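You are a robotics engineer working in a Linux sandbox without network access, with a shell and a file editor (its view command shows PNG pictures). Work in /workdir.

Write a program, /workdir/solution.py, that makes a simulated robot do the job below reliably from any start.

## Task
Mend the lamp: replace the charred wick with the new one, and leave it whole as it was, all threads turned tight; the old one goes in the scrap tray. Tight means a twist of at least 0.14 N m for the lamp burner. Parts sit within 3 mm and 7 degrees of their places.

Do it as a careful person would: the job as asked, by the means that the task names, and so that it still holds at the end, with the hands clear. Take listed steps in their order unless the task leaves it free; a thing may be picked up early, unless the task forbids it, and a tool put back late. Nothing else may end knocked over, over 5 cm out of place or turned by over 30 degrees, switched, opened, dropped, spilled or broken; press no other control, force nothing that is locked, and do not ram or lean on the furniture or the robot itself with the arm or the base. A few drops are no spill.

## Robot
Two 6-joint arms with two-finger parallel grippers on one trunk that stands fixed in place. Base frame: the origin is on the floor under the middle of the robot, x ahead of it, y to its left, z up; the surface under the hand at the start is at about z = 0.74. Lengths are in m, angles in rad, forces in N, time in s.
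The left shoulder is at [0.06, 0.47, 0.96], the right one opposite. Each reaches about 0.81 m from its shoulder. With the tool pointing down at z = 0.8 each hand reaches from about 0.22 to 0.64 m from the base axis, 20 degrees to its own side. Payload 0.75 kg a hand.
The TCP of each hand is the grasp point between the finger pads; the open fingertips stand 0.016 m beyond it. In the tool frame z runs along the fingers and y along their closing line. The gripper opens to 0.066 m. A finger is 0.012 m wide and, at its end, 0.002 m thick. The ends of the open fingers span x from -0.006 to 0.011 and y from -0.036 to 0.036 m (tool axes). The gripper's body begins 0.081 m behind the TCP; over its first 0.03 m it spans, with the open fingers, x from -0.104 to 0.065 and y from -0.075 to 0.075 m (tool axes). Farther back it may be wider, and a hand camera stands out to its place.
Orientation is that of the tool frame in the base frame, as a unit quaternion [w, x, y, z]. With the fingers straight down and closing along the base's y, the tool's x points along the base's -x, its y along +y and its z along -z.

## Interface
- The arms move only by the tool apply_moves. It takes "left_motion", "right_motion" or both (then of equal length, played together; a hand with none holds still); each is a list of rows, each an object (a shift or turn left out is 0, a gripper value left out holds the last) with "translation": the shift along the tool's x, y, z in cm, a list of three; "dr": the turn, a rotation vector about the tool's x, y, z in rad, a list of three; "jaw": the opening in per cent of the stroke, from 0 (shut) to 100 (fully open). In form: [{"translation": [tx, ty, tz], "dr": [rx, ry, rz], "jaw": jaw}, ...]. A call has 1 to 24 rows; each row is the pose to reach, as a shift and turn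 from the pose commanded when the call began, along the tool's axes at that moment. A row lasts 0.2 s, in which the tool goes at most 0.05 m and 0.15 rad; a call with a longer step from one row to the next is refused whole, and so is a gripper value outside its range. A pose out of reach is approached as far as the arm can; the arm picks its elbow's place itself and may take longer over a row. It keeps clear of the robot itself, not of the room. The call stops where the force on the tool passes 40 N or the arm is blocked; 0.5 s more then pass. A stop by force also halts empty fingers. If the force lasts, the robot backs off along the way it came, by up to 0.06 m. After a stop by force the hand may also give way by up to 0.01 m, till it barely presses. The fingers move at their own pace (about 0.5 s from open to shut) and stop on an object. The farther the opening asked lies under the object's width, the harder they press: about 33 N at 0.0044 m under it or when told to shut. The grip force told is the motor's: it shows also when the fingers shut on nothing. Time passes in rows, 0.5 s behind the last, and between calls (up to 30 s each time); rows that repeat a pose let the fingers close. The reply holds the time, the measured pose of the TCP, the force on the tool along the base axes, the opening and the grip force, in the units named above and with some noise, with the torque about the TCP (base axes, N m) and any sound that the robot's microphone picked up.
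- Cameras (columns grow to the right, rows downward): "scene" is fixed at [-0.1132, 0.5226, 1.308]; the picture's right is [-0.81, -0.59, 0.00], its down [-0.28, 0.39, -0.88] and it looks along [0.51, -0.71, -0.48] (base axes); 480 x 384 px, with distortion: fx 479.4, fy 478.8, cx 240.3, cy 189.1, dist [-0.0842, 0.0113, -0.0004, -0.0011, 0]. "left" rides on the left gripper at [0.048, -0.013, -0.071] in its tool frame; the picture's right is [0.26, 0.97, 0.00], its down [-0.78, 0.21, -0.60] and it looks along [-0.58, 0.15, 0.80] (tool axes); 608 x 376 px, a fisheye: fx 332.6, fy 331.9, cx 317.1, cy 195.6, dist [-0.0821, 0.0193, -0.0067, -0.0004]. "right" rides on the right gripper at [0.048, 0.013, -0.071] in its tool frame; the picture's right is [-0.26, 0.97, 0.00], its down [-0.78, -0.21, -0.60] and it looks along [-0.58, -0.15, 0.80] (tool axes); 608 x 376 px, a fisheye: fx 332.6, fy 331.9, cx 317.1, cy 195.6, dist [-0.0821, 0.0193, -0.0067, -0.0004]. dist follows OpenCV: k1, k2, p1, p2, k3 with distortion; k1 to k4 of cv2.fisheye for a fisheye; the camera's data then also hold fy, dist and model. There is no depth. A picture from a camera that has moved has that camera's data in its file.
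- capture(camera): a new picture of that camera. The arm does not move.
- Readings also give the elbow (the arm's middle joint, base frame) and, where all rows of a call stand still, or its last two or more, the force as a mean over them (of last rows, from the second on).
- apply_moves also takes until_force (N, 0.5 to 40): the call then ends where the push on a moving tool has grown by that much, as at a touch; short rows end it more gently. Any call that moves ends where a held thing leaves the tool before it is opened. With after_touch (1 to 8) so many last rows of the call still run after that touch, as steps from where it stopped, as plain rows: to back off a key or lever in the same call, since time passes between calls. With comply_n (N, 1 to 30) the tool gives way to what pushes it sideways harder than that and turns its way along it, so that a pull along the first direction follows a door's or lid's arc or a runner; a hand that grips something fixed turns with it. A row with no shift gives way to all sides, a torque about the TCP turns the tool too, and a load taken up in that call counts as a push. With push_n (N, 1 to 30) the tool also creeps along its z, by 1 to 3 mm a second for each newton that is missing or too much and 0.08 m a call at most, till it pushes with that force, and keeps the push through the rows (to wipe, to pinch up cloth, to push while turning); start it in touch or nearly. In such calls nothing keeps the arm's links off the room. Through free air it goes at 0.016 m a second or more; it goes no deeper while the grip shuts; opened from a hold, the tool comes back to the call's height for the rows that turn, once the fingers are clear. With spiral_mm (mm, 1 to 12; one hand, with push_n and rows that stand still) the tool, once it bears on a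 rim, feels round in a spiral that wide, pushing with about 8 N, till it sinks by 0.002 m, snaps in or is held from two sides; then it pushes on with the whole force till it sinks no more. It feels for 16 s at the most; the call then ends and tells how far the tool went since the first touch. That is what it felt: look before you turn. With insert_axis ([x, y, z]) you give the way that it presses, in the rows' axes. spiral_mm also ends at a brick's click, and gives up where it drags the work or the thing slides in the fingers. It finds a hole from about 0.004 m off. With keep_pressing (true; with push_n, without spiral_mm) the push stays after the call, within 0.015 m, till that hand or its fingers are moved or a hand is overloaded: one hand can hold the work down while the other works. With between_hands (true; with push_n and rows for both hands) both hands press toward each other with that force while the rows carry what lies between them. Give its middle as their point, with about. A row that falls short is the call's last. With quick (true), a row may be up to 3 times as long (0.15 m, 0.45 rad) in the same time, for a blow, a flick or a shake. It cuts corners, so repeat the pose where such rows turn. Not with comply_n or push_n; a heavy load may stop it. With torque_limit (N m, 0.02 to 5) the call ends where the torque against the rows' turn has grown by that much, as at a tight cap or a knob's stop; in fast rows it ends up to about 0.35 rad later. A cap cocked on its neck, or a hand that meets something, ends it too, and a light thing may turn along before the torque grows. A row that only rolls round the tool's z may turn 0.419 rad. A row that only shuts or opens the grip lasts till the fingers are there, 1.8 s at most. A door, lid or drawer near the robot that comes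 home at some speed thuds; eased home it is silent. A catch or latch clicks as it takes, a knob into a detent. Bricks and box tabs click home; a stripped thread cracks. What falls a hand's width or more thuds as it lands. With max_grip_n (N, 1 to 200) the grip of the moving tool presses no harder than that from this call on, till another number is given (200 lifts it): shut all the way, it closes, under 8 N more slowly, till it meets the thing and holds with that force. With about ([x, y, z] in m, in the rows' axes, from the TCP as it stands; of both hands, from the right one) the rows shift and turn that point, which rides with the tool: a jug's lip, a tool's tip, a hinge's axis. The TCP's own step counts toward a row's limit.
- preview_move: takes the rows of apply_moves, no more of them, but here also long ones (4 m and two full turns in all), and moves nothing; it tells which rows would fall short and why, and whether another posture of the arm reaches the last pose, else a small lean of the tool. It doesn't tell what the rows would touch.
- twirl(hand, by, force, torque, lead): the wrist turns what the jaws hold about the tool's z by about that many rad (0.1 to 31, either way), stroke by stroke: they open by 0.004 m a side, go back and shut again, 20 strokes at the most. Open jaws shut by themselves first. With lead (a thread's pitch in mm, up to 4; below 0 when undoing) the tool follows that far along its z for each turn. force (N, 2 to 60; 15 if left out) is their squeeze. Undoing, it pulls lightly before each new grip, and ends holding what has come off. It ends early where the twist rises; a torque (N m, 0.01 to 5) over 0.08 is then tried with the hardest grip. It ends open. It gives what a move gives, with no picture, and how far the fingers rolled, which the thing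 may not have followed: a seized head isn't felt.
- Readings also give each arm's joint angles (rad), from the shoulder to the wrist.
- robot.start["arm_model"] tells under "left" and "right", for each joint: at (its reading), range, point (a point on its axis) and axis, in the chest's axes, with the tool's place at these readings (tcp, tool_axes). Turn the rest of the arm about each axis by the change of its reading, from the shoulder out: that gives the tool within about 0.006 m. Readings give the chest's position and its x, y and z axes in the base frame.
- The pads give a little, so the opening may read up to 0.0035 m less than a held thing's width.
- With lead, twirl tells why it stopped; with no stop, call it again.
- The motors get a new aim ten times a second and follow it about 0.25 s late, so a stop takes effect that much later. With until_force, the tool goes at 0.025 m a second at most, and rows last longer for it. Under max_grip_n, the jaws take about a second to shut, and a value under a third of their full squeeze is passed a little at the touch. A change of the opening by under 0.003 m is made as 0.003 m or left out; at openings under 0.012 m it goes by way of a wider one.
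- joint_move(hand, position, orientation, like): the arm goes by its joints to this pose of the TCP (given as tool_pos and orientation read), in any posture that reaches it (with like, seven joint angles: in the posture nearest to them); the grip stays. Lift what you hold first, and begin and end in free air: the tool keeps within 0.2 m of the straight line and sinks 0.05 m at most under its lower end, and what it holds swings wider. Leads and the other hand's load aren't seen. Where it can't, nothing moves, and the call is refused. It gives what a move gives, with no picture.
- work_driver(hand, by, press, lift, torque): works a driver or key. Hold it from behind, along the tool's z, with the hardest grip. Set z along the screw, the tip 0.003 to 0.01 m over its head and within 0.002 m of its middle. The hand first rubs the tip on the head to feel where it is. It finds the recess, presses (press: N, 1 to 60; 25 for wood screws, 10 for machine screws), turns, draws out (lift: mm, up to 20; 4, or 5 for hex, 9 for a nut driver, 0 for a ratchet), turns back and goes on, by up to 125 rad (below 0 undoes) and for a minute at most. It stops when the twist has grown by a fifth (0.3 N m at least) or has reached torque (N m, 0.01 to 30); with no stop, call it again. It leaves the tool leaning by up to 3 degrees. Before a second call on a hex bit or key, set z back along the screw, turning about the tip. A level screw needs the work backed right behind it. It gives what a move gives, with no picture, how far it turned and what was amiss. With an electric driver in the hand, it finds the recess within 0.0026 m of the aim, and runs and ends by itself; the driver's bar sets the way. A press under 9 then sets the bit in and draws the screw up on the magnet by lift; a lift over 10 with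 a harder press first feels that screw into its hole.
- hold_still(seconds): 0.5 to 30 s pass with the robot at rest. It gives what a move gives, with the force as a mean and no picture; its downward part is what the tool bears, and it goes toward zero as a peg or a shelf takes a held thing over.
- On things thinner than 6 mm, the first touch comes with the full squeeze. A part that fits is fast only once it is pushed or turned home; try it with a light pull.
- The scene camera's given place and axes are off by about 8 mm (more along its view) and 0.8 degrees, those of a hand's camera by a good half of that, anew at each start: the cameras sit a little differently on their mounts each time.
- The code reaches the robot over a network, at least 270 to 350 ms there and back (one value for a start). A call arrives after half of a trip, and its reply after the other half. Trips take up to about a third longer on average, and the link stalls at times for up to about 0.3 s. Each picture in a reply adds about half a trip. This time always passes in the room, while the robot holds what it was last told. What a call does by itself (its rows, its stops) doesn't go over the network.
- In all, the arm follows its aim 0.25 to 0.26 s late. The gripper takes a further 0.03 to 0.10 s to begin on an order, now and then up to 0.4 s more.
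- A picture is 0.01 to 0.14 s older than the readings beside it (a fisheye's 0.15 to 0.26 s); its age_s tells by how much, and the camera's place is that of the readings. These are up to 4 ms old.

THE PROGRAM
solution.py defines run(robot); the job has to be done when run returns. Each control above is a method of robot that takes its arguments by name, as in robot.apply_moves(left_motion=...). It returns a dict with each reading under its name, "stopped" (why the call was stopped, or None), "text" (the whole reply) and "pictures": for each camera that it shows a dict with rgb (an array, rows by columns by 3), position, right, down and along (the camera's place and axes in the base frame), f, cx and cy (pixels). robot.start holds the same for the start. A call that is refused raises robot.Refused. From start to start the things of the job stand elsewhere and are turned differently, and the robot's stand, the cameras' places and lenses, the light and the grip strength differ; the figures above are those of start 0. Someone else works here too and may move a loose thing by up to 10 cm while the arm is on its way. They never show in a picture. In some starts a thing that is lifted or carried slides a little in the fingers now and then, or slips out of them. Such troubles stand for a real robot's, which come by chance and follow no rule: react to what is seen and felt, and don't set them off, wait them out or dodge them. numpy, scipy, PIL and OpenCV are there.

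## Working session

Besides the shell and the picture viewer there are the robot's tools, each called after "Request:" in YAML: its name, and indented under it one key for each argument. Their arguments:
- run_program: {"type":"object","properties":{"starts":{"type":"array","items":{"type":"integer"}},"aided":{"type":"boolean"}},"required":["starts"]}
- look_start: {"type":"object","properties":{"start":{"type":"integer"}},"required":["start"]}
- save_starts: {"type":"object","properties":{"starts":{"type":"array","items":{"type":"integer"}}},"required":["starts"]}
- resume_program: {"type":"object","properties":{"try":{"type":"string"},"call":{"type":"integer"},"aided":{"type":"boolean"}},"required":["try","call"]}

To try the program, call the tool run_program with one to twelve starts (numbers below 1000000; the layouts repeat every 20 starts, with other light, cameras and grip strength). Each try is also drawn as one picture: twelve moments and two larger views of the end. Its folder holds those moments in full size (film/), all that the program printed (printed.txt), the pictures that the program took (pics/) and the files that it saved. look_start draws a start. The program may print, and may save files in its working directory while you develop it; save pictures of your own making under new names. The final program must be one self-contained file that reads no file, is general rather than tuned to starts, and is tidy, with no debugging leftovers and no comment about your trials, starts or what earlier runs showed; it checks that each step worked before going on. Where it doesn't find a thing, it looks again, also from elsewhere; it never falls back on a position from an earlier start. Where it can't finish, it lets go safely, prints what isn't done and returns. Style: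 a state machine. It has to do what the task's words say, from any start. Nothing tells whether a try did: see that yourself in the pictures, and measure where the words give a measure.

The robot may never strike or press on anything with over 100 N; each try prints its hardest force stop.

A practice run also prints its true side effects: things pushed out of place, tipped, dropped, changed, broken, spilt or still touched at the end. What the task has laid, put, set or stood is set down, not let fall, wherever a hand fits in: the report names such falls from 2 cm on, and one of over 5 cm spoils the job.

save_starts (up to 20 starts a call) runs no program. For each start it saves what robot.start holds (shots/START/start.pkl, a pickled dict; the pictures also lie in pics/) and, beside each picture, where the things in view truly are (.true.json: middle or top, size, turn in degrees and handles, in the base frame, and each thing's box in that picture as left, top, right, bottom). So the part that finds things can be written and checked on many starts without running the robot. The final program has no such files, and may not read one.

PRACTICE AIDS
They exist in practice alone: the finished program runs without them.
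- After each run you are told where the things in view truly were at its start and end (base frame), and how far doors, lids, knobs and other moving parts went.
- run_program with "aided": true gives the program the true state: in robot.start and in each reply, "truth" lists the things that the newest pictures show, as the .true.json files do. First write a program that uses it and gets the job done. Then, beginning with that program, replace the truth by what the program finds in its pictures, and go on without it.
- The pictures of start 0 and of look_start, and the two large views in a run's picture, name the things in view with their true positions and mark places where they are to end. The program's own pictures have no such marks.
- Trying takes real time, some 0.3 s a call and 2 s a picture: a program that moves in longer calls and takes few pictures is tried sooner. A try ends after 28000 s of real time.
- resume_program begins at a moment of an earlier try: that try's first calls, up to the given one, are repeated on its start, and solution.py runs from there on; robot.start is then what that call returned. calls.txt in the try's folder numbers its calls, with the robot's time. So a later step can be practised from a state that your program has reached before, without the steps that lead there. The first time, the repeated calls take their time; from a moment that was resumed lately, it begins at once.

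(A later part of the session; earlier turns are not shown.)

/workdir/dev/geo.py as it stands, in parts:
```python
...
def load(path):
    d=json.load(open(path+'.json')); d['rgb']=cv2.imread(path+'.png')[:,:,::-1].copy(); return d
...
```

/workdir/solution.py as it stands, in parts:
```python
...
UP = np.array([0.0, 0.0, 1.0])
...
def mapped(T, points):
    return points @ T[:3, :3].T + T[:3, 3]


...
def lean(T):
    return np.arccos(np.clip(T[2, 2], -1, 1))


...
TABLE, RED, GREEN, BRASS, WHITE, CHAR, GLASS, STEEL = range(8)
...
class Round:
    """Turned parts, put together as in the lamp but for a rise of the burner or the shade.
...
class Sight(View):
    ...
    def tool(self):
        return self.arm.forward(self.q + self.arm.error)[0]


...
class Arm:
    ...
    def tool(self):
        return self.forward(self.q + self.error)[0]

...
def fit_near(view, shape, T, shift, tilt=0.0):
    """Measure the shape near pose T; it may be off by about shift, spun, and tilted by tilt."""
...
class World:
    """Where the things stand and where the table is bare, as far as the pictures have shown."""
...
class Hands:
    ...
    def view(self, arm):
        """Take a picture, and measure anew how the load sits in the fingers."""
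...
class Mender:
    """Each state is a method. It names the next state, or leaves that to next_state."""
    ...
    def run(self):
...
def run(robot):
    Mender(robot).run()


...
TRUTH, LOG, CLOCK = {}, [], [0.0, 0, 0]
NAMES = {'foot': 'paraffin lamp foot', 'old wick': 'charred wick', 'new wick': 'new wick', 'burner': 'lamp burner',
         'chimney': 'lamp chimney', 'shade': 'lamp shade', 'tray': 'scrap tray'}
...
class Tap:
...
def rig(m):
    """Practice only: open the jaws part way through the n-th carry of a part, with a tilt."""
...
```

View /workdir/view/a.png

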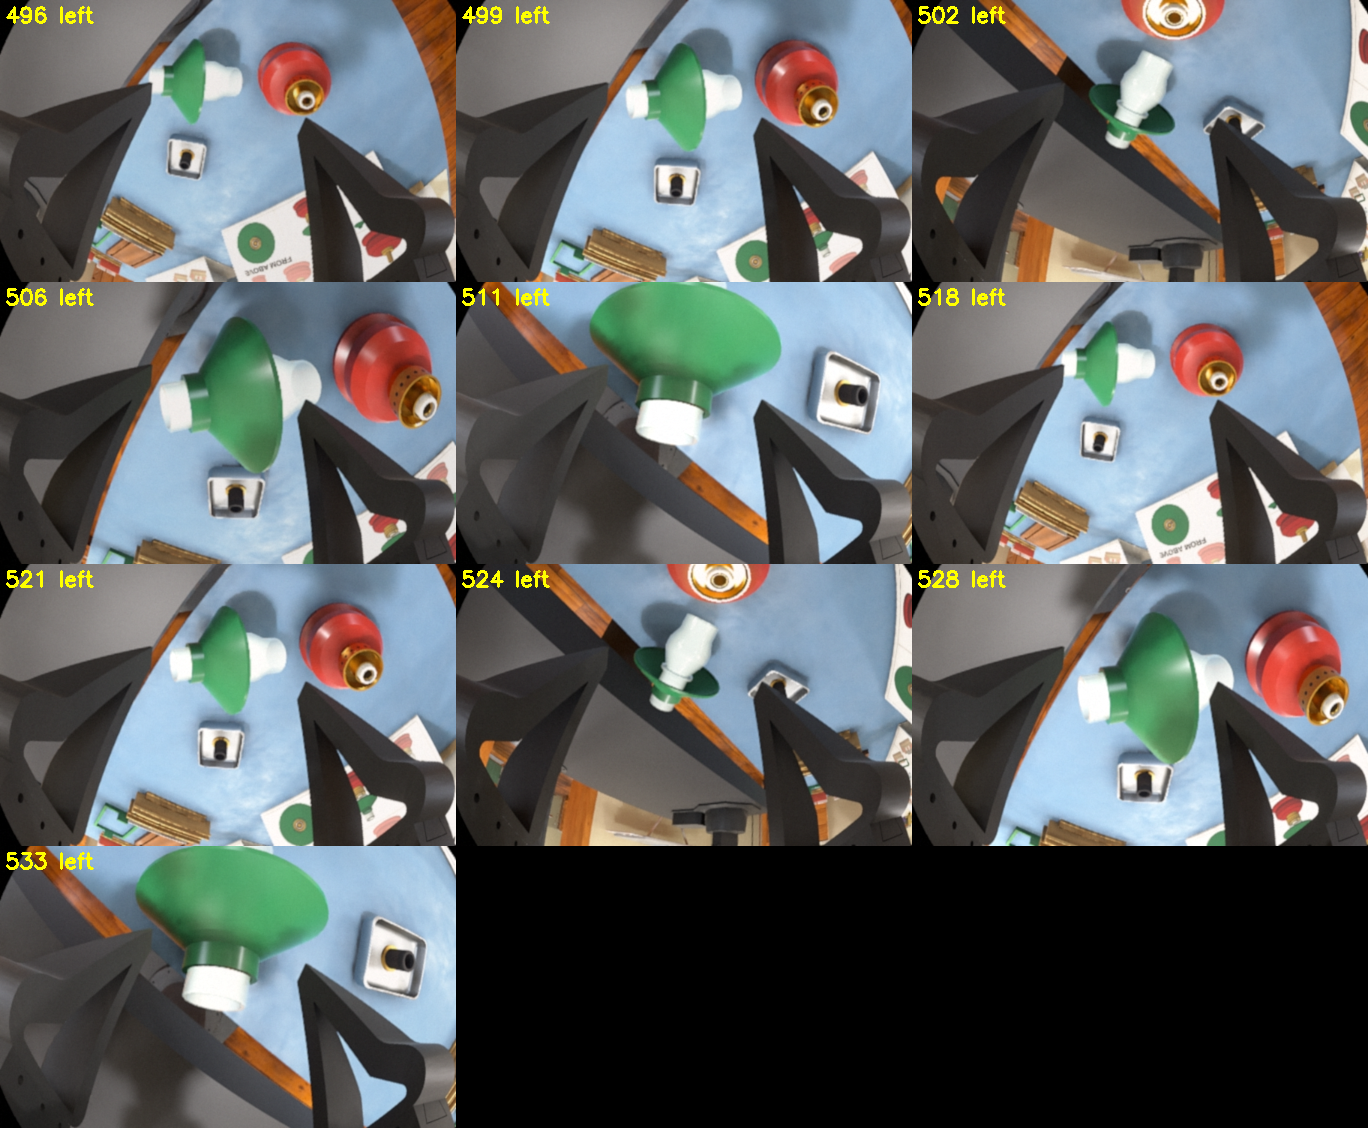

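```bash
cd /workdir && cat > dev/fallen_fit.py <<'EOF'
# fallen_fit.py RUN [LAST] : fits of the fallen chimney with different outlines
import sys,pickle,os,re
RUN=sys.argv[1]; LAST=int(sys.argv[2]) if len(sys.argv)>2 else 10**6
os.makedirs('/tmp/rp_'+RUN,exist_ok=True)
text=open(f'/workdir/runs/{RUN}/solution.py').read(); os.chdir('/tmp/rp_'+RUN)
exec(text)
L=pickle.load(open(f'/workdir/runs/{RUN}/log.pkl','rb'))[:LAST]
class Done(BaseException): pass
class R:
    class Refused(Exception): pass
    def __getattr__(s,n): raise Done()
m=Mender(Tap(R(),L)); rig(m); see0=World.see
def see(self,view,thing,shift):
    if thing.name=='chimney' and thing.rise:
        both=Round(thing.parts,thing.rise); shade=Round(thing.parts,thing.rise); shade.own=shade.material==GREEN
        out='%s %d lean %3.0f |'%(RUN[-3:],CLOCK[1],np.degrees(lean(thing.pose)))
        tc,ts=(np.array(TRUTH[NAMES[n]]['centre']) for n in ('chimney','shade'))
        for s in (thing.shape,both,shade):
            f=fit_near(view,s,thing.pose,shift); T=view.tool@f.pose
            out+=' %.2f c%s s%s |'%(f.support,*['(%d %d %d)'%tuple(np.round(e*1e3)) for e in (mapped(T,0.063*UP)-tc,mapped(T,(0.071+thing.rise)*UP)-ts)])
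        print(out,flush=True)
    return see0(self,view,thing,shift)
World.see=see
try: m.run()
except Done: pass
EOF
printf "051_start162 560\n051_start163 70\n051_start164 150\n051_start165 250\n051_start168 490\n051_start169 146\n" | OMP_NUM_THREADS=1 xargs -P 2 -L1 python3 dev/fallen_fit.py 2>&1 | grep "lean\|Error" | sort | cut -c1-170
```

```text
162 423 lean 128 | 0.42 c(-2 -1 0) s(-1 0 -2) | 0.26 c(-3 -1 1) s(-2 0 -1) | 0.35 c(-3 -4 4) s(-2 0 0) |
162 428 lean 128 | 0.45 c(-2 -2 -1) s(-1 0 -2) | 0.33 c(-2 -2 1) s(-1 0 -1) | 0.24 c(-2 -4 4) s(-2 -1 1) |
162 451 lean  63 | 0.20 c(-1 -2 0) s(0 -1 -3) | 0.29 c(-2 -2 4) s(-1 -2 -1) | 0.35 c(-2 -2 4) s(-1 -2 -1) |
162 456 lean  65 | 0.22 c(-2 -1 0) s(-1 0 -2) | 0.21 c(-3 -1 4) s(-2 -1 -1) | 0.25 c(-3 -1 4) s(-2 -2 -1) |
162 484 lean  62 | 0.27 c(-1 -1 -1) s(1 -1 -4) | 0.25 c(-2 0 4) s(-1 -1 -1) | 0.33 c(-2 -1 4) s(-1 -1 -1) |
162 489 lean  62 | 0.14 c(-1 -1 1) s(1 0 -3) | 0.27 c(-3 0 5) s(-2 -1 -1) | 0.36 c(-3 0 4) s(-2 -1 0) |
162 506 lean  62 | 0.30 c(-1 -2 -1) s(0 -2 -3) | 0.26 c(-2 0 4) s(-1 -1 -1) | 0.33 c(-2 0 4) s(-1 -1 -1) |
162 511 lean  62 | 0.08 c(-7 -7 -1) s(-6 -5 -4) | 0.28 c(-3 0 4) s(-2 -1 -1) | 0.36 c(-3 0 4) s(-2 -1 -1) |
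162 528 lean  62 | 0.27 c(-1 -2 -1) s(0 -1 -4) | 0.26 c(-2 0 3) s(-1 -1 -2) | 0.33 c(-2 0 4) s(-1 -1 -1) |
162 533 lean  62 | 0.14 c(-2 -1 -1) s(-1 0 -4) | 0.28 c(-3 1 5) s(-1 0 0) | 0.35 c(-3 0 4) s(-2 -1 0) |
162 550 lean  62 | 0.24 c(-2 -3 -1) s(0 -3 -4) | 0.22 c(-3 -3 0) s(-1 -3 -5) | 0.38 c(-3 -1 4) s(-1 -1 -2) |
162 555 lean  64 | 0.12 c(-2 -2 -1) s(0 -1 -5) | 0.27 c(-3 0 5) s(-2 0 -1) | 0.37 c(-3 0 5) s(-2 0 0) |
163 59 lean  63 | 0.39 c(4 1 1) s(4 2 0) | 0.29 c(5 0 5) s(4 2 0) | 0.38 c(5 0 5) s(4 2 1) |
163 64 lean  63 | 0.36 c(4 1 0) s(4 1 -1) | 0.37 c(5 -1 5) s(4 1 1) | 0.49 c(5 -1 5) s(4 1 1) |
164 141 lean  64 | 0.58 c(3 -3 -1) s(3 -1 -3) | 0.18 c(1 -4 0) s(1 -4 -5) | 0.42 c(3 -4 3) s(3 -3 -3) |
164 146 lean  64 | 0.34 c(3 -2 1) s(3 -1 -3) | 0.22 c(2 -2 1) s(2 -2 -3) | 0.42 c(2 -3 3) s(2 -3 -2) |
165 102 lean 122 | 0.21 c(-2 6 0) s(-3 5 -1) | 0.21 c(-2 6 0) s(-3 5 -1) | 0.00 c(0 6 -1) s(-1 5 -2) |
165 123 lean 123 | 0.27 c(0 5 -1) s(-1 5 -2) | 0.20 c(0 5 -2) s(-1 5 -3) | 0.41 c(2 9 1) s(0 7 -3) |
165 128 lean 122 | 0.21 c(-1 5 0) s(-3 5 -1) | 0.21 c(-1 5 0) s(-3 5 -1) | 0.00 c(0 5 -1) s(-1 5 -2) |
165 148 lean 124 | 0.27 c(1 5 -1) s(0 5 -1) | 0.18 c(2 5 -2) s(1 4 -3) | 0.39 c(3 9 1) s(1 6 -4) |
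165 153 lean 123 | 0.22 c(-2 6 -1) s(-3 5 -2) | 0.22 c(-2 6 -1) s(-3 5 -2) | 0.00 c(1 5 -1) s(0 5 -1) |
165 156 lean 123 | 0.22 c(-2 6 -1) s(-3 6 -2) | 0.22 c(-2 6 -1) s(-3 6 -2) | 0.00 c(-2 6 -1) s(-3 5 -2) |
165 178 lean 127 | 0.25 c(1 6 -2) s(1 4 -5) | 0.28 c(1 9 3) s(0 6 -2) | 0.40 c(2 9 3) s(0 6 -2) |
165 183 lean 125 | 0.11 c(-7 2 -2) s(-10 1 -5) | 0.11 c(-7 2 -2) s(-10 1 -5) | 0.00 c(1 6 -2) s(1 4 -5) |
165 201 lean 124 | 0.28 c(0 6 -1) s(-1 6 -3) | 0.19 c(2 9 -3) s(1 7 -6) | 0.40 c(1 9 3) s(0 6 -1) |
165 206 lean 123 | 0.21 c(-1 6 1) s(-3 5 -1) | 0.21 c(-1 6 1) s(-3 5 -1) | 0.00 c(0 6 -1) s(-1 6 -3) |
165 216 lean 123 | 0.25 c(-1 5 -1) s(-2 4 -2) | 0.18 c(0 5 -2) s(-2 4 -2) | 0.40 c(2 8 -1) s(-1 5 -5) |
165 221 lean 123 | 0.18 c(-1 5 1) s(-2 4 0) | 0.18 c(-1 5 1) s(-2 4 0) | 0.00 c(-1 5 -1) s(-2 4 -2) |
165 238 lean 124 | 0.26 c(0 5 -1) s(-2 4 -2) | 0.27 c(1 8 3) s(-1 5 -1) | 0.43 c(1 8 3) s(-1 5 -1) |
165 243 lean 123 | 0.18 c(-2 5 -1) s(-3 5 -2) | 0.18 c(-2 5 -1) s(-3 5 -2) | 0.00 c(0 5 -1) s(-2 4 -2) |
165 70 lean 124 | 0.28 c(0 5 0) s(0 5 -1) | 0.22 c(1 5 -1) s(0 4 -2) | 0.38 c(3 8 0) s(1 5 -4) |
165 75 lean 122 | 0.21 c(-2 6 -1) s(-2 5 -1) | 0.21 c(-2 6 -1) s(-2 5 -1) | 0.00 c(0 5 0) s(0 5 -1) |
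165 97 lean 124 | 0.29 c(0 6 -1) s(-1 5 -2) | 0.22 c(0 6 -2) s(0 4 -3) | 0.39 c(2 9 -1) s(0 6 -5) |
168 428 lean 126 | 0.36 c(2 -3 0) s(1 -4 -2) | 0.24 c(2 -3 0) s(2 -3 -3) | 0.23 c(1 -5 4) s(1 -3 0) |
168 433 lean 127 | 0.40 c(2 -3 -1) s(2 -3 -3) | 0.28 c(2 -3 0) s(3 -3 -2) | 0.39 c(4 -5 0) s(3 -5 -3) |
168 455 lean  65 | 0.62 c(1 -2 2) s(1 -4 3) | 0.24 c(2 -2 1) s(1 -4 2) | 0.24 c(6 -8 -6) s(4 -9 -4) |
168 460 lean  66 | 0.13 c(-1 -1 2) s(-5 -1 3) | 0.11 c(0 -1 4) s(2 -5 3) | 0.10 c(-1 2 -3) s(2 -1 -2) |
168 477 lean  65 | 0.62 c(1 -2 2) s(1 -4 3) | 0.26 c(2 -2 1) s(1 -5 0) | 0.23 c(6 -6 -4) s(4 -8 -3) |
168 482 lean  66 | 0.31 c(2 -1 2) s(2 -3 3) | 0.12 c(0 -1 4) s(2 -5 3) | 0.10 c(-1 2 -3) s(2 -1 -2) |
169 107 lean 126 | 0.34 c(1 4 0) s(0 4 -2) | 0.29 c(1 4 1) s(1 4 -1) | 0.41 c(2 5 5) s(0 4 1) |
169 112 lean 125 | 0.36 c(1 5 0) s(0 5 -2) | 0.21 c(1 5 2) s(1 5 0) | 0.32 c(4 6 0) s(2 6 -3) |
169 135 lean  60 | 0.50 c(2 4 -2) s(3 5 1) | 0.19 c(0 2 -2) s(0 3 2) | 0.23 c(0 3 -3) s(-1 3 1) |
169 140 lean  60 | 0.26 c(1 4 1) s(1 5 4) | 0.21 c(0 4 -4) s(0 4 0) | 0.28 c(0 4 -4) s(0 4 0) |
```

```bash
cd /workdir && ls && wc -l src/*.py && cat build.py && ls dev
```

```text
build.py
dev
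pics
runs
shots
solution.py
src
start0
view
   98 src/a_head.py
  159 src/b_shapes.py
  230 src/c_view.py
   96 src/d_spot.py
  319 src/e_arm.py
  332 src/f_world.py
  738 src/g_job.py
 1972 total
import sys,glob,re,os
mode=sys.argv[1]
files=sorted(glob.glob('src/*.py'))
src=''.join(open(f).read() for f in files)
if mode=='final':
    src=''.join(l for l in src.splitlines(True) if '#DBG' not in l)
else:
    fz=repr((sys.argv[2],int(sys.argv[3]),sys.argv[4] if len(sys.argv)>4 else 'next')) if len(sys.argv)>3 else 'None'
    src+=open('dev/dbg.py').read()+'FROZEN = '+fz+'\nDROPS = '+os.environ.get('DROPS','None')+'\n'
open('solution.py','w').write(src); compile(src,'solution.py','exec'); print(len(src.splitlines()),'lines')
ba.py
ba2.py
bands.py
col.pkl
col.py
dbg.py
e1.py
e2.py
e3.py
e4.py
e5.py
e6.py
e7.py
ed.py
fallen_fit.py
final_v10.py
final_v7.py
final_v8.py
final_v9.py
fing.pkl
fing.py
freeze.py
frozen
fz.py
g_v1.py
geo.py
kin.py
lastwick.py
lay.py
lg.py
lib.py
lint.py
list.py
load.py
m2.py
mk.py
mont.py
off.pkl
off.py
off2.py
onlamp_neg.py
onlamp_pos.py
p6.py
p7.py
pv.py
pv2.py
rec.sh
rp.py
rp2.py
s1.py
s2.py
s3.py
s4.py
s5.py
s6.py
set1.py
snap
snap.py
snugs.py
sor.py
spots.py
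src_v10
src_v2
src_v3
src_v4
src_v5
src_v6
src_v7
src_v8
src_v9
sum.sh
t1.py
t2.py
t3.py
t4.py
t5.py
t6.py
tight.py
tr.sh
v1.py
v2.py
vis.py
wickchk.py
```

```bash
cd /workdir && cat src/g_job.py
```

```text
# ---------------------------------------------------------------- handling things

# A grip: its part, its height over the part's underside, the width there, how far the jaws open
# for it, and their force. For a part that is carried: how far over its seat it comes free, how
# far over it it may come to rest, and how far aside the hand has to stand to see past it.
Grip = namedtuple('Grip', 'part height width opening force entry slack aside', defaults=[0] * 3)
GRIPS = {'chimney': Grip('chimney', 0.108, 0.0342, STROKE, 20, 0.018, 0.005, 0.13),
         'burner': Grip('burner', 0.020, 0.052, STROKE, 26, 0.028, 0.007, 0.04),
         'old wick': Grip('old wick', 0.018, 0.021, 0.044, 20, 0.030, 0.004, 0.04),
         'new wick': Grip('new wick', 0.018, 0.021, 0.044, 20, 0.030, 0.004, 0.04)}
CHIMNEY_BASE = Grip('chimney', 0.011, 0.044, STROKE, 20)
SHADE_NECK = Grip('shade', 0.037, 0.0418, STROKE, 20)
PAD = 0.008                         # how far beyond the TCP the pads bear on a part
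YAWS = np.linspace(-1.6, 1.6, 9)
EASY_PITCH = 0.45
NEAREST_X = 0.2                     # the hands keep this far ahead of the trunk
SWEEP = 2.5                         # how far the wrist rolls to either side in a stroke
FIRM, HARD = 0.2, 0.36              # twists (N m) that mean tight: if felt often, if felt once
SNUG_STEPS = 12
LOOKOUTS = list(grid([0.33, 0.47, 0.22, 0.6], [-0.22, -0.06, 0.1, 0.28]).reshape(-1, 3))


class Hands:
    """Looks at, takes and sets down things; each step raises Trouble if it has not worked."""

    def __init__(self, robot):
        self.arms = [Arm(robot, 'left'), Arm(robot, 'right')]
        self.world = World(self.arms)
        self.out = list(self.arms)          # the arms that are not at rest
        self.rng, self.unrest = np.random.default_rng(0), 0.0

    def vary(self, size, count=None):
        """Chance amounts, so that a step that has failed is not tried again just as before."""
        return self.unrest * self.rng.uniform(-size, size, count)

    def holder(self):
        return next((arm for arm in self.arms if arm.load), None)

    def nearest(self, place):
        return min(self.arms, key=lambda arm: distance(place, arm.shoulder))

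    # going places

    def travel(self, arm, target):
        """Up, across and down to target, once the other arm is out of the way."""
        for other in set(self.out) - {arm}:
            self.rest(other)
        self.out = [arm]
        self.cross(arm, target)

    def cross(self, arm, target):
        """A load is carried slowly and low; an empty hand stays up all the way."""
        start = arm.aim
        way = [start] + arm.way(start, target, 0.012)
        heights = maximum_filter1d(self.world.headroom(arm, way), 3)
        if arm.load:
            heights = np.minimum(np.maximum.accumulate(heights),
                                 np.maximum.accumulate(heights[::-1])[::-1])
        else:
            way, heights = [start, target], [max(start[2, 3], target[2, 3], *heights)] * 2
        heights[0], heights[-1] = max(heights[0], start[2, 3]), max(heights[-1], target[2, 3])
        arm.move(*[arm.eased(raised(T, z - T[2, 3])) for T, z in zip(way, heights)], target)

    def rest(self, arm):
        self.cross(arm, arm.pointing(arm.shoulder + [0.29, -0.07 * arm.side, 0.08]))

    # looking

    def view(self, arm):
        """Take a picture, and measure anew how the load sits in the fingers."""
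        view = Sight(arm, arm.robot.capture(camera=arm.name))
        if arm.load:
            self.measure_hold(arm, view)
            view.hide_shape(arm.load.shape, arm.hold)
        self.world.note_table(view)
        return view

    def measure_hold(self, arm, view):
        """Fit the load where it was in the fingers, and failing that where it may have slid."""
        def fit_from(slide, swivel, scale):
            guess = pose(-slide * arm.tool[2, :3], rot([0, swivel, 0])) @ arm.hold
            spread = doubt(guess[:3, 3], scale * np.array([0.002, 0.001, 0.002]),
                           [0.015, 0.04 * scale, 0.01])
            return measure(view, arm.load.shape, guess, spread)

        fits = [fit_from(0, 0, 1)]
        if fits[0].support < 0.3:
            fits += [fit_from(slide, swivel, 2) for slide in (0, 0.007, 0.014)
                     for swivel in (0, -0.2, 0.2)]
        fit = max(fits, key=lambda fit: fit.support + 0.02 * (fit is fits[0]))
        trace('  in hand', arm.load.name, fit.support, len(fits), fit.pose[:3, 3] * 1e3, np.degrees(fit.pose[:2, 2]), 'moved', change_between(arm.hold, fit.pose)[:3] * 1e3, 'w', arm.width)  #DBG
        if fit.support < 0.8 * Round.sure or not self.grips(arm):
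            raise Trouble(f'the {arm.load.name} is not to be seen in the fingers')
        arm.hold = fit.pose

    def look_from(self, arm, target):
        """Come down to target, or as near over it as is safe, and take a picture."""
        lack = self.world.headroom(arm, [target])[0] - target[2, 3]
        target = arm.eased(raised(target, max(0, lack)))
        self.travel(arm, arm.eased(arm.run_up(target)))
        arm.move(target, step=0.009)
        return self.view(arm)

    def look_down(self, arm, place, height, aside, back=0.04):
        """Look at place with fingers or load at least height over the table, aside and back."""
        out, yaw = arm.outward(place), self.vary(0.5)
        place = (np.r_[place[:2] + self.vary(0.015, 2), TABLE_Z + height] - back * out
                 - aside * arm.side * np.cross(UP, out))
        place[0] = max(place[0], NEAREST_X)
        return self.look_from(arm, arm.eased(arm.bearing(place, yaw) if arm.load
                                             else arm.pointing(place + FINGERTIP * UP, 0, yaw)))

    def look_out(self, arm, place, height=0.27, unlike=None):
        """Look at place through the free part of the picture, if asked unlike an earlier view."""
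        blank = Sight(arm, arm.robot.start)
        if arm.load:
            blank.hide_shape(arm.load.shape, arm.hold)
        ray, choices = blank.free_ray(), []
        for pitch, yaw in product((0, 0.3), YAWS):
            stand = np.r_[place[:2], TABLE_Z + FINGERTIP + height]
            for _ in range(6):
                T = arm.eased(arm.pointing(stand, pitch, yaw))
                eye, sight = mapped(T, arm.mount[:3, 3]), T[:3, :3] @ ray
                miss = (place - eye + sight * (eye[2] - TABLE_Z) / min(sight[2], -0.3)) * [1, 1, 0]
                stand = stand + 0.6 * miss
                stand[0] = max(stand[0], NEAREST_X)
                stand += max(0, 0.25 - distance(stand, arm.shoulder)) * arm.outward(stand)
            lack = self.world.headroom(arm, [T])[0] - T[2, 3]
            cost = 30 * (np.linalg.norm(miss) + max(0, lack)) + self.vary(0.3)
            if unlike:
                cost -= 5 * distance(eye, mapped(unlike.tool, arm.mount[:3, 3]))
            choices.append((cost + 0.2 * abs(yaw) + 0.3 * pitch, T))
        choices.sort(key=lambda choice: choice[0])
        return self.look_from(arm, next((T for _, T in choices if arm.reaches(T)), choices[0][1]))

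    def watcher(self, place):
        """The arm to look at place with, its jaws open if they are empty; None if too far."""
        arm = self.holder() or self.nearest(place)
        if not arm.load and arm.width < 0.06:
            arm.jaws(STROKE)
        return arm if distance(place, arm.shoulder) < 0.72 else None

    def hints(self, thing):
        """Places at which the thing seems to be, from lookout after lookout; faint ones last."""
        lookouts, faint, most = LOOKOUTS, [], 4 if self.holder() else 20
        if thing.last_seen is not None:
            lookouts = sorted(LOOKOUTS + [thing.last_seen],
                              key=lambda place: distance(place, thing.last_seen))
        for lookout in lookouts[:most]:
            arm = self.watcher(lookout)
            found = self.world.traces(self.look_out(arm, lookout), thing) if arm else []
            for score, place in found:
                trace('  hint', thing.name, score, place[:2] * 1e3, true_at(thing.name)[:2] * 1e3)  #DBG
                if score > 0.68:
                    yield place
                elif score > 0.45:
                    faint.append((score, place))
        yield from (place for _, place in sorted(faint, key=lambda hint: -hint[0])[:most])

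    def search(self, thing):
        """Look for a lost thing, first where it was last, and closely wherever it seems to be."""
        world, height, tried = self.world, thing.shape.height, []
        if thing.name in GRIPS and thing.last_seen is not None and self.lies_on_lamp(thing):
            return True
        for place in self.hints(thing):
            arm = self.watcher(place)
            if arm and sum(distance(place, old) < 0.03 for old in tried) < 2:
                tried.append(place)
                first = self.look_out(arm, place, height + 0.08)
                second = self.look_out(arm, place, height + 0.08, first)
                if world.identify([first, second], thing, place):
                    return True
        return False

    def lies_on_lamp(self, thing):
        """Whether a part that was lost near the lamp is seen on it."""
        lamp, height = self.world.lamp, thing.shape.height
        arm = lamp.pose is not None and self.watcher(lamp.place)
        if not arm or distance(thing.last_seen, lamp.place) > 0.09:
            return False
        views = [self.look_down(arm, lamp.place, height + 0.12, aside)
                 for aside in (0.03 + 0.4 * height, 0)]
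        there, found = self.world.see(views[0], lamp, 0.008), self.world.find_on_lamp(views, thing)
        if not (there or found):
            lamp.forget()
            raise Trouble('the lamp is not where it was')
        return found

    def confirm(self, view, thing, shift):
        if not self.world.see(view, thing, shift):
            thing.forget()
            raise Trouble(f'the {thing.name} is not where it was')

    def inspect(self, arm, thing):
        if thing is self.world.tray:
            view = self.look_out(arm, thing.place, 0.12)
        elif arm.load:
            view = self.look_down(arm, thing.middle, thing.top + 0.025, GRIPS[arm.load.name].aside,
                                  0.03 * ('wick' in arm.load.name))
        else:
            view = self.look_down(arm, thing.middle, thing.top + 0.025, 0.02)
        self.confirm(view, thing, 0.008)

    def hover(self, arm, thing, target_of, tolerance):
        """Settle at target_of() and look at the thing, till the look confirms its place."""
        point = arm.hold[:3, 3] if arm.load else np.zeros(3)
        self.travel(arm, arm.run_up(target_of()))
        for attempt in range(5):
            arm.settle(target_of(), tolerance, point)
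            view = self.view(arm)
            if not (arm.load and arm.load.name == 'chimney'):       # the shade hides the lamp
                self.confirm(view, thing, max(0.003, 3 * tolerance))
            miss = mapped(arm.tool, point) - mapped(target_of(), point)
            trace('  hover miss', miss * 1e3, np.degrees(change_between(arm.tool, target_of())[3:]))  #DBG
            if np.linalg.norm(miss * [1, 1, 0.3]) < (1.5 + 0.25 * attempt) * tolerance:
                return
        raise Trouble(f'the hand does not come to rest over the {thing.name}')

    # taking

    def grip_pose(self, grip, axes):
        """Where the tool, turned as axes, takes the grip with its fingers clear of the table."""
        place = self.world.host(grip.part).seat_of(grip.part, grip.height)
        T = pose(place - PAD * axes[:, 2], axes)
        tips = mapped(T, on_finger(FINGER_HULLS[0], 0, 1))
        return raised(T, max(0, TABLE_Z + 0.003 - tips[:, 2].min()))

    def grasp(self, arm, grip, axes):
        """From above the part, close the jaws on it with the tool turned as axes."""
        thing = self.world.host(grip.part)
        rise = FINGERTIP + (0.028 if thing.fallen else Round([grip.part]).height - grip.height)
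        self.hover(arm, thing, lambda: raised(self.grip_pose(grip, axes), rise),
                   0.002 if thing.fallen else 0.0007)
        arm.shift(-rise, free=True)
        if arm.sag > 0.005:
            raise Trouble(f'the fingers came down on something at the {grip.part}')
        off = (arm.tool - self.grip_pose(grip, axes))[:3, 3] * 1e3  #DBG
        arm.relax()
        arm.jaws(0, grip.force)
        arm.goal = arm.q
        trace('closed', grip.part, arm.width, off, (arm.tool - self.grip_pose(grip, axes))[:3, 3] * 1e3, 'lift', arm.lift, true_all())  #DBG
        if not self.grips(arm, grip):
            raise Trouble(f'the fingers missed the {grip.part}')

    def grips(self, arm, grip=None):
        """Whether the jaws are as far apart as suits the grip, or their load."""
        return abs(arm.width - (grip or GRIPS[arm.load.name]).width + 0.002) < 0.003

    def let_go(self, arm, opening):
        """Take the weight off, open the jaws and draw them up."""
        arm.unload()
        arm.jaws(opening)
        arm.shift(0.035, 0.012, free=True)

    def pick(self, name, goal):
        """Take a part with the hand, and the pitch, that best suit both its place and the goal."""
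        grip, thing = GRIPS[name], self.world.host(name)
        ends = [place + (grip.height + 0.063) * UP for place in (thing.seat_of(name), goal)]
        arm = min(self.arms, key=lambda arm: arm.pitch_for(*ends))
        pitch = min(arm.pitch_for(*ends), MAX_TILT - 0.1)
        if pitch > EASY_PITCH and self.nearest(thing.place) is not self.nearest(goal):
            arm = self.nearest(thing.place)
            pitch = np.clip(arm.pitch_for(ends[0]), 0.25, MAX_TILT - 0.1)
        arm.jaws(grip.opening)
        self.inspect(arm, thing)
        self.take(arm, grip, list(product(np.arange(pitch, 0.7, 0.05), YAWS)))
        self.lift(arm, name)
        return arm

    def take_fallen(self, thing, grip, least, most):
        """Grip a fallen part, the hand slanting against its axis by least to most if it can."""
        arm = self.nearest(thing.place)
        arm.jaws(STROKE)
        self.inspect(arm, thing)
        arm.jaws(grip.opening)
        tilt, axis = lean(thing.pose), thing.pose[:3, 2]
        out = arm.outward(thing.seat_of(grip.part, grip.height))
        heading = np.arctan2(np.cross(out, axis)[2], out @ axis)
        ways = [(1, heading), (-1, heading - np.pi * np.sign(heading))]
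        if np.sin(tilt) < 0.15:
            ways = list(product((1, -1), YAWS))
        turns, slants = zip(*[((pitch, yaw), abs(tilt + sense * pitch))
                              for sense, yaw in ways if abs(yaw) < 2.4
                              for pitch in np.linspace(-MAX_TILT, MAX_TILT, 21)])
        self.take(arm, grip, turns, 3 * np.abs(slants - np.clip(slants, least, most)))
        return arm

    def take(self, arm, grip, turns, costs=0):
        """Take the grip with the best of these pairs of pitch and yaw."""
        thing = self.world.host(grip.part)
< truncated lines 293-385 >
        thing = arm.load
        arm.move(*[arm.bearing(place + over * UP, yaw) for over in (0.025, 0.007)], step=0.009)
        if self.lower(arm, 0.005) > place[2] - TABLE_Z + 0.008:
            arm.shift(0.03)
            raise Trouble(f'something is in the way of the {thing.name}')
        held, arm.load = arm.tool @ arm.hold, None
        thing.last_seen = np.r_[held[:2, 3], place[2]]
        thing.pose = pose(thing.last_seen) if lean(held) < 0.1 else None
        self.let_go(arm, opening)
        if thing.pose is not None:
            self.confirm(self.view(arm), thing, 0.003)

    def park(self, arm, *reaches):
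        """Set the load down on the bare table, where the (arm, range) pairs reach it too."""
        world, thing = self.world, arm.load
        reaches += ((arm, EASY_REACH - 0.015 - WRIST_TO_TCP * np.clip(arm.hold[0, 2], -0.4, 0.1)),)
        opening = GRIPS[thing.name].opening

        def clearance(choice):
            return min(0.012, world.gaps(mapped(arm.bearing(*choice), arm.bulk(opening))).min())

        for lookout in sorted(LOOKOUTS, key=lambda place: distance(place, arm.tool[:3, 3])):
            choices = [(at, self.best_yaw(arm, at)) for at in world.free_spots(thing, reaches)]
            if choices:
                place, yaw = max(choices, key=clearance)
                trace('put down', thing.name, place, 'yaw', yaw, 'clear', clearance((place, yaw)), 'first', choices[0], clearance(choices[0]))  #DBG
                self.travel(arm, arm.bearing(place + 0.035 * UP, yaw))
                self.view(arm)
                return self.put_down(arm, place, yaw, opening)
            if self.watcher(lookout):
                self.look_out(arm, lookout)
        raise Trouble(f'no bare place for the {thing.name} is to be seen')

    def scrap(self):
        """Stand the old wick in the middle of the tray."""
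        tray = self.world.tray
        arm = self.fetch('old wick', tray.place + Tray.floor * UP)
        self.inspect(arm, tray)
        yaw = self.best_yaw(arm, tray.place + Tray.floor * UP, tray)
        self.hover(arm, tray, lambda: arm.bearing(tray.place + 0.04 * UP, yaw), 0.002)
        self.put_down(arm, tray.place + Tray.floor * UP, yaw, 0.034)
        trace('scrapped', true_loose())  #DBG
        self.inspect(arm, tray)

    def fit(self, name):
        """Set the part on the lamp, in its seat."""
        lamp, grip = self.world.lamp, GRIPS[name]
        arm = self.fetch(name, lamp.seat_of(name, grip.entry))
        self.inspect(arm, lamp)
        if name == 'burner':
            self.verify(arm, 'new wick')
        yaw = self.best_yaw(arm, lamp.seat_of(name), lamp)
        self.hover(arm, lamp, lambda: arm.bearing(lamp.seat_of(name, grip.entry + 0.005), yaw),
                   0.0008 if name == 'chimney' else 0.00045)
        trace('insert', name, 'yaw', yaw, true_all())  #DBG
        lamp.mark = None
        steps = [0.010] + [0.005] * int((grip.entry - grip.slack) / 0.005)
        if self.lower(arm, *steps) > SEATS[name] + grip.slack:
            arm.shift(grip.entry + 0.01)
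            raise Trouble(f'the {name} does not go into its seat')
        self.leave_on_lamp(arm)
        self.verify(arm, name)

    def verify(self, arm, name):
        """The lamp's top part has to be seen in its seat, or else it counts as lost."""
        if not self.in_place(arm, name):
            self.world.split(name)
            raise Trouble(f'the {name} does not sit in its place')

    def leave_on_lamp(self, arm):
        thing, arm.load = arm.load, None
        self.world.join(thing)
        self.let_go(arm, GRIPS[thing.name].opening)

    def in_place(self, arm, name):
        """Look, if need be from a second place, whether the lamp's top part is in its seat."""
        lamp = self.world.lamp
        for aside in (0.13, 0.17) if name == 'chimney' else (0, 0.05):
            view = self.look_down(arm, lamp.place, 0.13, aside) if aside else self.view(arm)
            if self.world.see(view, lamp, 0.005) and self.world.seated(view, name):
                return True
        return False

    # the burner's thread

    def over_burner(self):
        arm = self.nearest(self.world.lamp.place)
        arm.jaws(STROKE)
        self.inspect(arm, self.world.lamp)
        return arm

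    def take_burner(self, arm, yaw, force):
        """Grip the burner from above, the wrist rolled to yaw; gives the wrist's own drag."""
        arm.roll(yaw - arm.yaw)
        drag, place = max(0.1, abs(arm.twist) - 0.03), self.world.lamp.seat_of('burner', 0.05)
        trace('  idle twist', arm.twist)  #DBG
        self.grasp(arm, GRIPS['burner']._replace(force=force), arm.pointing(place, 0, yaw)[:3, :3])
        return drag

    def unscrew(self):
        """Undo the burner stroke by stroke and lift it off."""
        lamp, arm = self.world.lamp, self.over_burner()
        while lamp.rise < THREAD:
            self.stroke_up(arm, SWEEP, 20)
            trace('stroke', arm.twist, arm.lift, (arm.tool - arm.aim)[:3, 3] * 1e3, true_all())  #DBG
            lamp.become(lamp.parts, min(THREAD, lamp.rise + 2 * SWEEP * LEAD))
            self.let_go(arm, STROKE)
        self.stroke_up(arm, 0, GRIPS['burner'].force)
        self.lift(arm, 'burner')

    def stroke_up(self, arm, yaw, force):
        """One stroke, up to yaw. It begins step by step, till the burner is felt to run freely."""
        drag = self.take_burner(arm, -SWEEP, force)
        for step in range(7):
            arm.roll(0.1)
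            trace('  loosen', arm.yaw, 'twist', arm.twist, 'drag', drag, true_all())  #DBG
            free = step > 0 and arm.twist - drag < 0.15
            if free:
                break
        if not free or arm.roll(yaw - arm.yaw, 0.3):
            raise Trouble('the burner does not come loose')

    def screw_down(self):
        """Turn the burner down its thread and tight; whether it then sits in its place."""
        lamp, arm, twists = self.world.lamp, self.over_burner(), [0.0]
        for _ in range(8):
            twists += self.stroke_down(arm, self.take_burner(arm, SWEEP, 28))
            tight = max(twists) > HARD or sum(twist > FIRM for twist in twists) > SNUG_STEPS
            rise = max(LEAD / 2, lamp.rise - LEAD * (SWEEP - arm.yaw))
            lamp.become(lamp.parts, 0 if tight else rise)
            self.let_go(arm, STROKE)
            if tight:
                return self.in_place(arm, 'burner')
        return False

    def stroke_down(self, arm, drag):
        """One stroke, up to where the burner stops running freely; gives the twists met there."""
        arm.shift(-0.005)
        while arm.yaw > -2.0:
            stopped = arm.roll(-0.5, 0.13, torque_limit=0.12)
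            trace('  turn', arm.yaw, stopped, 'twist', arm.twist, 'lift', arm.lift, 'sag', arm.sag * 1e3, true_all())  #DBG
            if stopped:
                arm.shift(-0.004)
            if stopped or -arm.twist - drag > FIRM:
                twists = self.snug(arm, drag)
                if max(twists) > FIRM:
                    return twists
        return []

    def snug(self, arm, drag):
        """Turn on by a few small steps only, as fingers that keep slipping drag the lamp away."""
        twists = []
        for _ in range(SNUG_STEPS):
            arm.roll(-0.04)
            twists.append(-arm.twist - drag)
            trace('  snug', arm.yaw, arm.goal[5] - arm.q[5], 'twist', arm.twist, true_all())  #DBG
            if twists[-1] > HARD or arm.yaw < -2.9:
                break
        return twists

    # after a trouble

    def get_clear(self):
        """Note a load that is gone, and draw empty fingers off whatever they are at."""
        for arm in self.out:
            if arm.load and not self.grips(arm):
                arm.load.last_seen, arm.load = arm.tool[:3, 3], None
            if not arm.load:
                self.let_go(arm, min(STROKE, max(arm.width + 0.016, 0.044)))

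    def shed(self):
        """Lower the load right where it is till something bears it, and let go."""
        arm = self.holder()
        if arm:
            self.lower(arm, *[0.006] * 40)
            opening, arm.load = GRIPS[arm.load.name].opening, None
            self.let_go(arm, opening)


# ---------------------------------------------------------------- the state machine

MAX_TROUBLES, MAX_STATES = 20, 120  # after which the job is given up


class Mender:
    """Each state is a method. It names the next state, or leaves that to next_state."""

    def __init__(self, robot):
        self.robot, self.hands = robot, Hands(robot)
        self.world, self.lamp = self.hands.world, self.hands.world.lamp
        self.troubles, self.missed, self.checked = [], [], False

    def run(self):
        state, states_left = self.first_look, MAX_STATES
        while state != self.finish:
            states_left -= 1
            if states_left < 0 or len(self.troubles) > MAX_TROUBLES:
                state = self.give_up
            trace('STATE', state.__name__)  #DBG
            self.hands.unrest = min(1, self.troubles.count(state) / 3)
            try:
                state = state() or self.next_state()
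            except Exception as trouble:        # whatever went wrong, the hands must get clear
                isinstance(trouble, Trouble) or print(__import__('traceback').format_exc())  #DBG
                print(f'{state.__name__}: {trouble}')
                trace('TROUBLE', trouble, true_all(), true_loose())  #DBG
                self.troubles.append(state)
                state = self.recover
        self.finish()

    def next_state(self):
        if self.world.lost():
            return self.search
        (state, part), arm = self.next_step(), self.hands.holder()
        return self.set_aside if arm and arm.load.name != part else state

    def next_step(self):
        """The first step of the job that is not done, and the part that may be in hand for it."""
        parts, old = self.lamp.parts, self.world.host('old wick')
        if self.crowding():
            return self.move_chimney, None
        if self.fallen():
            return self.stand_up, None
        if 'old wick' in parts and 'chimney' in parts:
            return self.move_chimney, None
        if 'old wick' in parts and 'burner' in parts:
            return self.take_off_burner, None
        if old and not self.world.scrapped(old):
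            return self.scrap_old_wick, 'old wick'
        if 'new wick' not in parts:
            return self.fit_new_wick, 'new wick'
        if 'burner' not in parts:
            return self.fit_burner, 'burner'
        if self.lamp.rise:
            return self.tighten_burner, None
        if 'chimney' not in parts:
            return self.fit_chimney, 'chimney'
        return (self.finish if self.checked else self.check), None

    def fallen(self):
        return [thing for thing in self.world.standing()
                if thing.fallen and not self.world.scrapped(thing)]

    def crowding(self):
        """Whether the chimney stands so near the lamp or a part that no hand fits in."""
        chimney = self.world.host('chimney')
        others = [thing for thing in self.world.standing(chimney) if thing is not self.world.tray]
        return (chimney is not self.lamp and chimney.pose is not None and not chimney.fallen
                and any(distance(thing.middle, chimney.place) < thing.shape.radius + 0.07
                        for thing in others))

    def first_look(self):
        for arm in self.hands.arms:
            view = Sight(arm, self.robot.start)
            self.world.note_table(view)
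            self.take_stock(view)
        return self.survey

    def survey(self):
        for place in LOOKOUTS[:4]:
            self.take_stock(self.hands.look_out(self.hands.watcher(place), place))

    def take_stock(self, view):
        for thing in self.world.things:
            self.world.find(view, thing)

    def search(self):
        """Look for a lost thing; failing that, with empty hands; failing that, once more."""
        thing = self.world.lost()[0]
        if self.hands.search(thing):
            return None
        if self.hands.holder():
            return self.set_aside
        if thing not in self.missed:
            self.missed.append(thing)
            raise Trouble(f'the {thing.name} is nowhere to be seen')
        if thing.name != 'old wick':
            return self.give_up
        self.world.things.remove(thing)

    def stand_up(self):
        thing = self.fallen()[0]
        if thing.rise:
            self.hands.tip_up(thing)
        else:
            self.hands.stand_up(thing)

    def move_chimney(self):
        self.hands.park(self.hands.pick('chimney', self.world.host('chimney').seat_of('chimney')))

    def take_off_burner(self):
        self.hands.unscrew()

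    def set_aside(self):
        arm = self.hands.holder()
        if arm:
            self.hands.park(arm)

    def scrap_old_wick(self):
        self.hands.scrap()

    def fit_new_wick(self):
        self.hands.fit('new wick')

    def fit_burner(self):
        self.hands.fit('burner')

    def tighten_burner(self):
        if not self.hands.screw_down():
            self.lamp.become(self.lamp.parts, 0)
            return self.take_off_burner

    def fit_chimney(self):
        self.hands.fit('chimney')

    def check(self):
        """See that the old wick is still in the tray."""
        old, arm = self.world.host('old wick'), self.hands.watcher(self.world.tray.place)
        self.hands.inspect(arm, self.world.tray)
        if old:
            self.hands.confirm(self.hands.view(arm), old, 0.005)
        self.checked = True

    def recover(self):
        """Get clear; a load that has failed at the same step three times is gripped anew."""
        self.hands.get_clear()
        if self.hands.holder() and self.troubles[-3:] == self.troubles[-1:] * 3:
            self.troubles.append(self.recover)
            return self.set_aside

    def give_up(self):
        """Set down what is held, on a bare place or else right where it is."""
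        for step in (self.hands.get_clear, self.set_aside, self.hands.shed):
            with suppress(Exception):
                step()
        return self.finish

    def finish(self):
        """Take the hands away and tell what is not done."""
        for arm in self.hands.out:
            with suppress(Exception):
                self.hands.rest(arm)
        world, parts = self.world, self.lamp.parts
        goals = {'the old wick is not seen in the tray': world.scrapped(world.host('old wick')),
                 'the new wick is not in': 'new wick' in parts,
                 'the burner is not screwed on tight': 'burner' in parts and not self.lamp.rise,
                 'chimney and shade are not on': 'chimney' in parts}
        undone = [text for text, done in goals.items() if not done]
        print('Not done: ' + '; '.join(undone) + '.' if undone else 'The lamp is mended.')


def run(robot):
    Mender(robot).run()
```

```bash
cd /workdir && sed -n 286,390p src/g_job.py
```

```text
                              for pitch in np.linspace(-MAX_TILT, MAX_TILT, 21)])
        self.take(arm, grip, turns, 3 * np.abs(slants - np.clip(slants, least, most)))
        return arm

    def take(self, arm, grip, turns, costs=0):
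        """Take the grip with the best of these pairs of pitch and yaw."""
        thing = self.world.host(grip.part)
        place = thing.seat_of(grip.part, grip.height)
        poses = [self.grip_pose(grip, arm.pointing(place, *turn)[:3, :3]) for turn in turns]
        costs = costs + self.vary(0.3, len(poses))
        best = self.world.roomiest(arm, poses, grip.opening, thing, costs)
        trace('pick', grip.part, arm.name, 'pitch, yaw', np.array(turns[best]), 'of', np.array(turns[0]))  #DBG
        self.grasp(arm, grip, poses[best][:3, :3])

    def stand_up(self, thing):
        """Take a fallen part, and set it down as nearly upright as the hand can tilt it."""
        arm = self.take_fallen(thing, GRIPS[thing.name], 0, MAX_TILT)
        self.lift(arm, thing.name)
        self.park(arm)

    def tip_up(self, thing):
        """Roll the fallen chimney over its edge toward upright; lifted, it would lose its shade.

        With its base in the air, it is only rolled over the shade's rim till the base is down.
        """
        if lean(thing.pose) > np.pi / 2:
            arm = self.take_fallen(thing, CHIMNEY_BASE, 1.55, 1.75)
            edge, turn, slide = 'shade', lean(thing.pose) - 1.15, 0
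        else:
            arm = self.take_fallen(thing, SHADE_NECK, 0.5, 0.65)
            edge, turn, slide = 'chimney', lean(thing.pose), thing.rise
        axis = unit(np.cross(thing.pose[:3, 2], UP))
        pivot = (thing.seat_of(edge)
                 + PROFILES[edge][1][0] / 1000 * np.cross(thing.pose[:3, 2], axis))
        start, arm.hold = pose(-pivot) @ arm.aim, inv(arm.tool) @ thing.pose
        thing.forget()
        arm.load, thing.last_seen = thing, pivot
        arm.move(*[pose(pivot + 0.003 * UP, rot(angle * axis)) @ start
                   for angle in np.linspace(0, turn, 14)], free=False)
        trace('tipped', true_loose())  #DBG
        self.lower(arm, *[0.005] * int(slide / 0.005))
        arm.load = None
        self.let_go(arm, STROKE)

    def lift(self, arm, name):
        """Lift the gripped part, with what sits on it, and see that nothing else comes along."""
        thing = self.world.host(name)
        arm.hold = inv(arm.tool) @ pose(thing.seat_of(name), thing.pose[:3, :3])
        if thing is self.world.lamp:
            arm.load = self.world.split(name)
            arm.shift(0.012, 0.006)
            if name != 'chimney':
                self.check_left_behind(arm)
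            arm.shift(GRIPS[name].entry - 0.005, 0.006)
        else:
            rise = 0.015 + thing.fallen * GRIPS[name].entry
            thing.forget()
            arm.load = thing
            arm.shift(rise, 0.006)
        trace('lifted', name, true_all())  #DBG
        self.view(arm)

    def check_left_behind(self, arm):
        lamp = self.world.lamp
        fit = fit_near(self.view(arm), lamp.shape, raised(lamp.pose, 0.005), 0.004)
        trace('  left behind', fit.support, ((arm.tool @ fit.pose)[:3, 3] - lamp.place) * 1e3)  #DBG
        if fit.support > Round.sure and (arm.tool @ fit.pose)[2, 3] > TABLE_Z + 0.006:
            self.lower(arm, 0.008)
            self.leave_on_lamp(arm)
            raise Trouble(f'the lamp came up with the {lamp.parts[-1]}')

    def fetch(self, name, goal):
        """Get the part into a hand that can hold it upright at goal, if need be via the table."""
        for _ in range(3):
            arm = self.holder() or self.pick(name, goal)
            T = arm.bearing(goal + 0.04 * UP)
            if arm.stretch(T) < 0.01 and lean(T @ arm.hold) < 0.01:
                return arm
            self.park(arm, (self.nearest(goal), 0.64))
        raise Trouble(f'the place for the {name} is out of reach')

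    # setting down

    def lower(self, arm, *steps):
        """Lower the load by the steps, then bit by bit, till it is borne; gives its height then."""
        height = arm.underside(arm.tool) - TABLE_Z
        for step in steps + (0.003,) * 7:
            arm.shift(-step, 0.005)
            before, height = height, arm.underside(arm.tool) - TABLE_Z
            trace('  lower', step * 1e3, 'height', height * 1e3, 'off', (arm.tool - arm.aim)[:3, 3] * 1e3, 'lift', arm.lift, true_all())  #DBG
            if arm.sag > 0.006 or arm.sag > 0.003 and before - height < 0.0007:
                return height
        raise Trouble(f'nothing bears the {arm.load.name}')

    def best_yaw(self, arm, place, host=None):
        poses, costs = [arm.bearing(place, yaw) for yaw in YAWS], self.vary(0.3, len(YAWS))
        return YAWS[self.world.roomiest(arm, poses, GRIPS[arm.load.name].opening, host, costs)]

    def put_down(self, arm, place, yaw, opening):
        """From a little above place, set the load down there."""
        thing = arm.load
        arm.move(*[arm.bearing(place + over * UP, yaw) for over in (0.025, 0.007)], step=0.009)
        if self.lower(arm, 0.005) > place[2] - TABLE_Z + 0.008:
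            arm.shift(0.03)
            raise Trouble(f'something is in the way of the {thing.name}')
```

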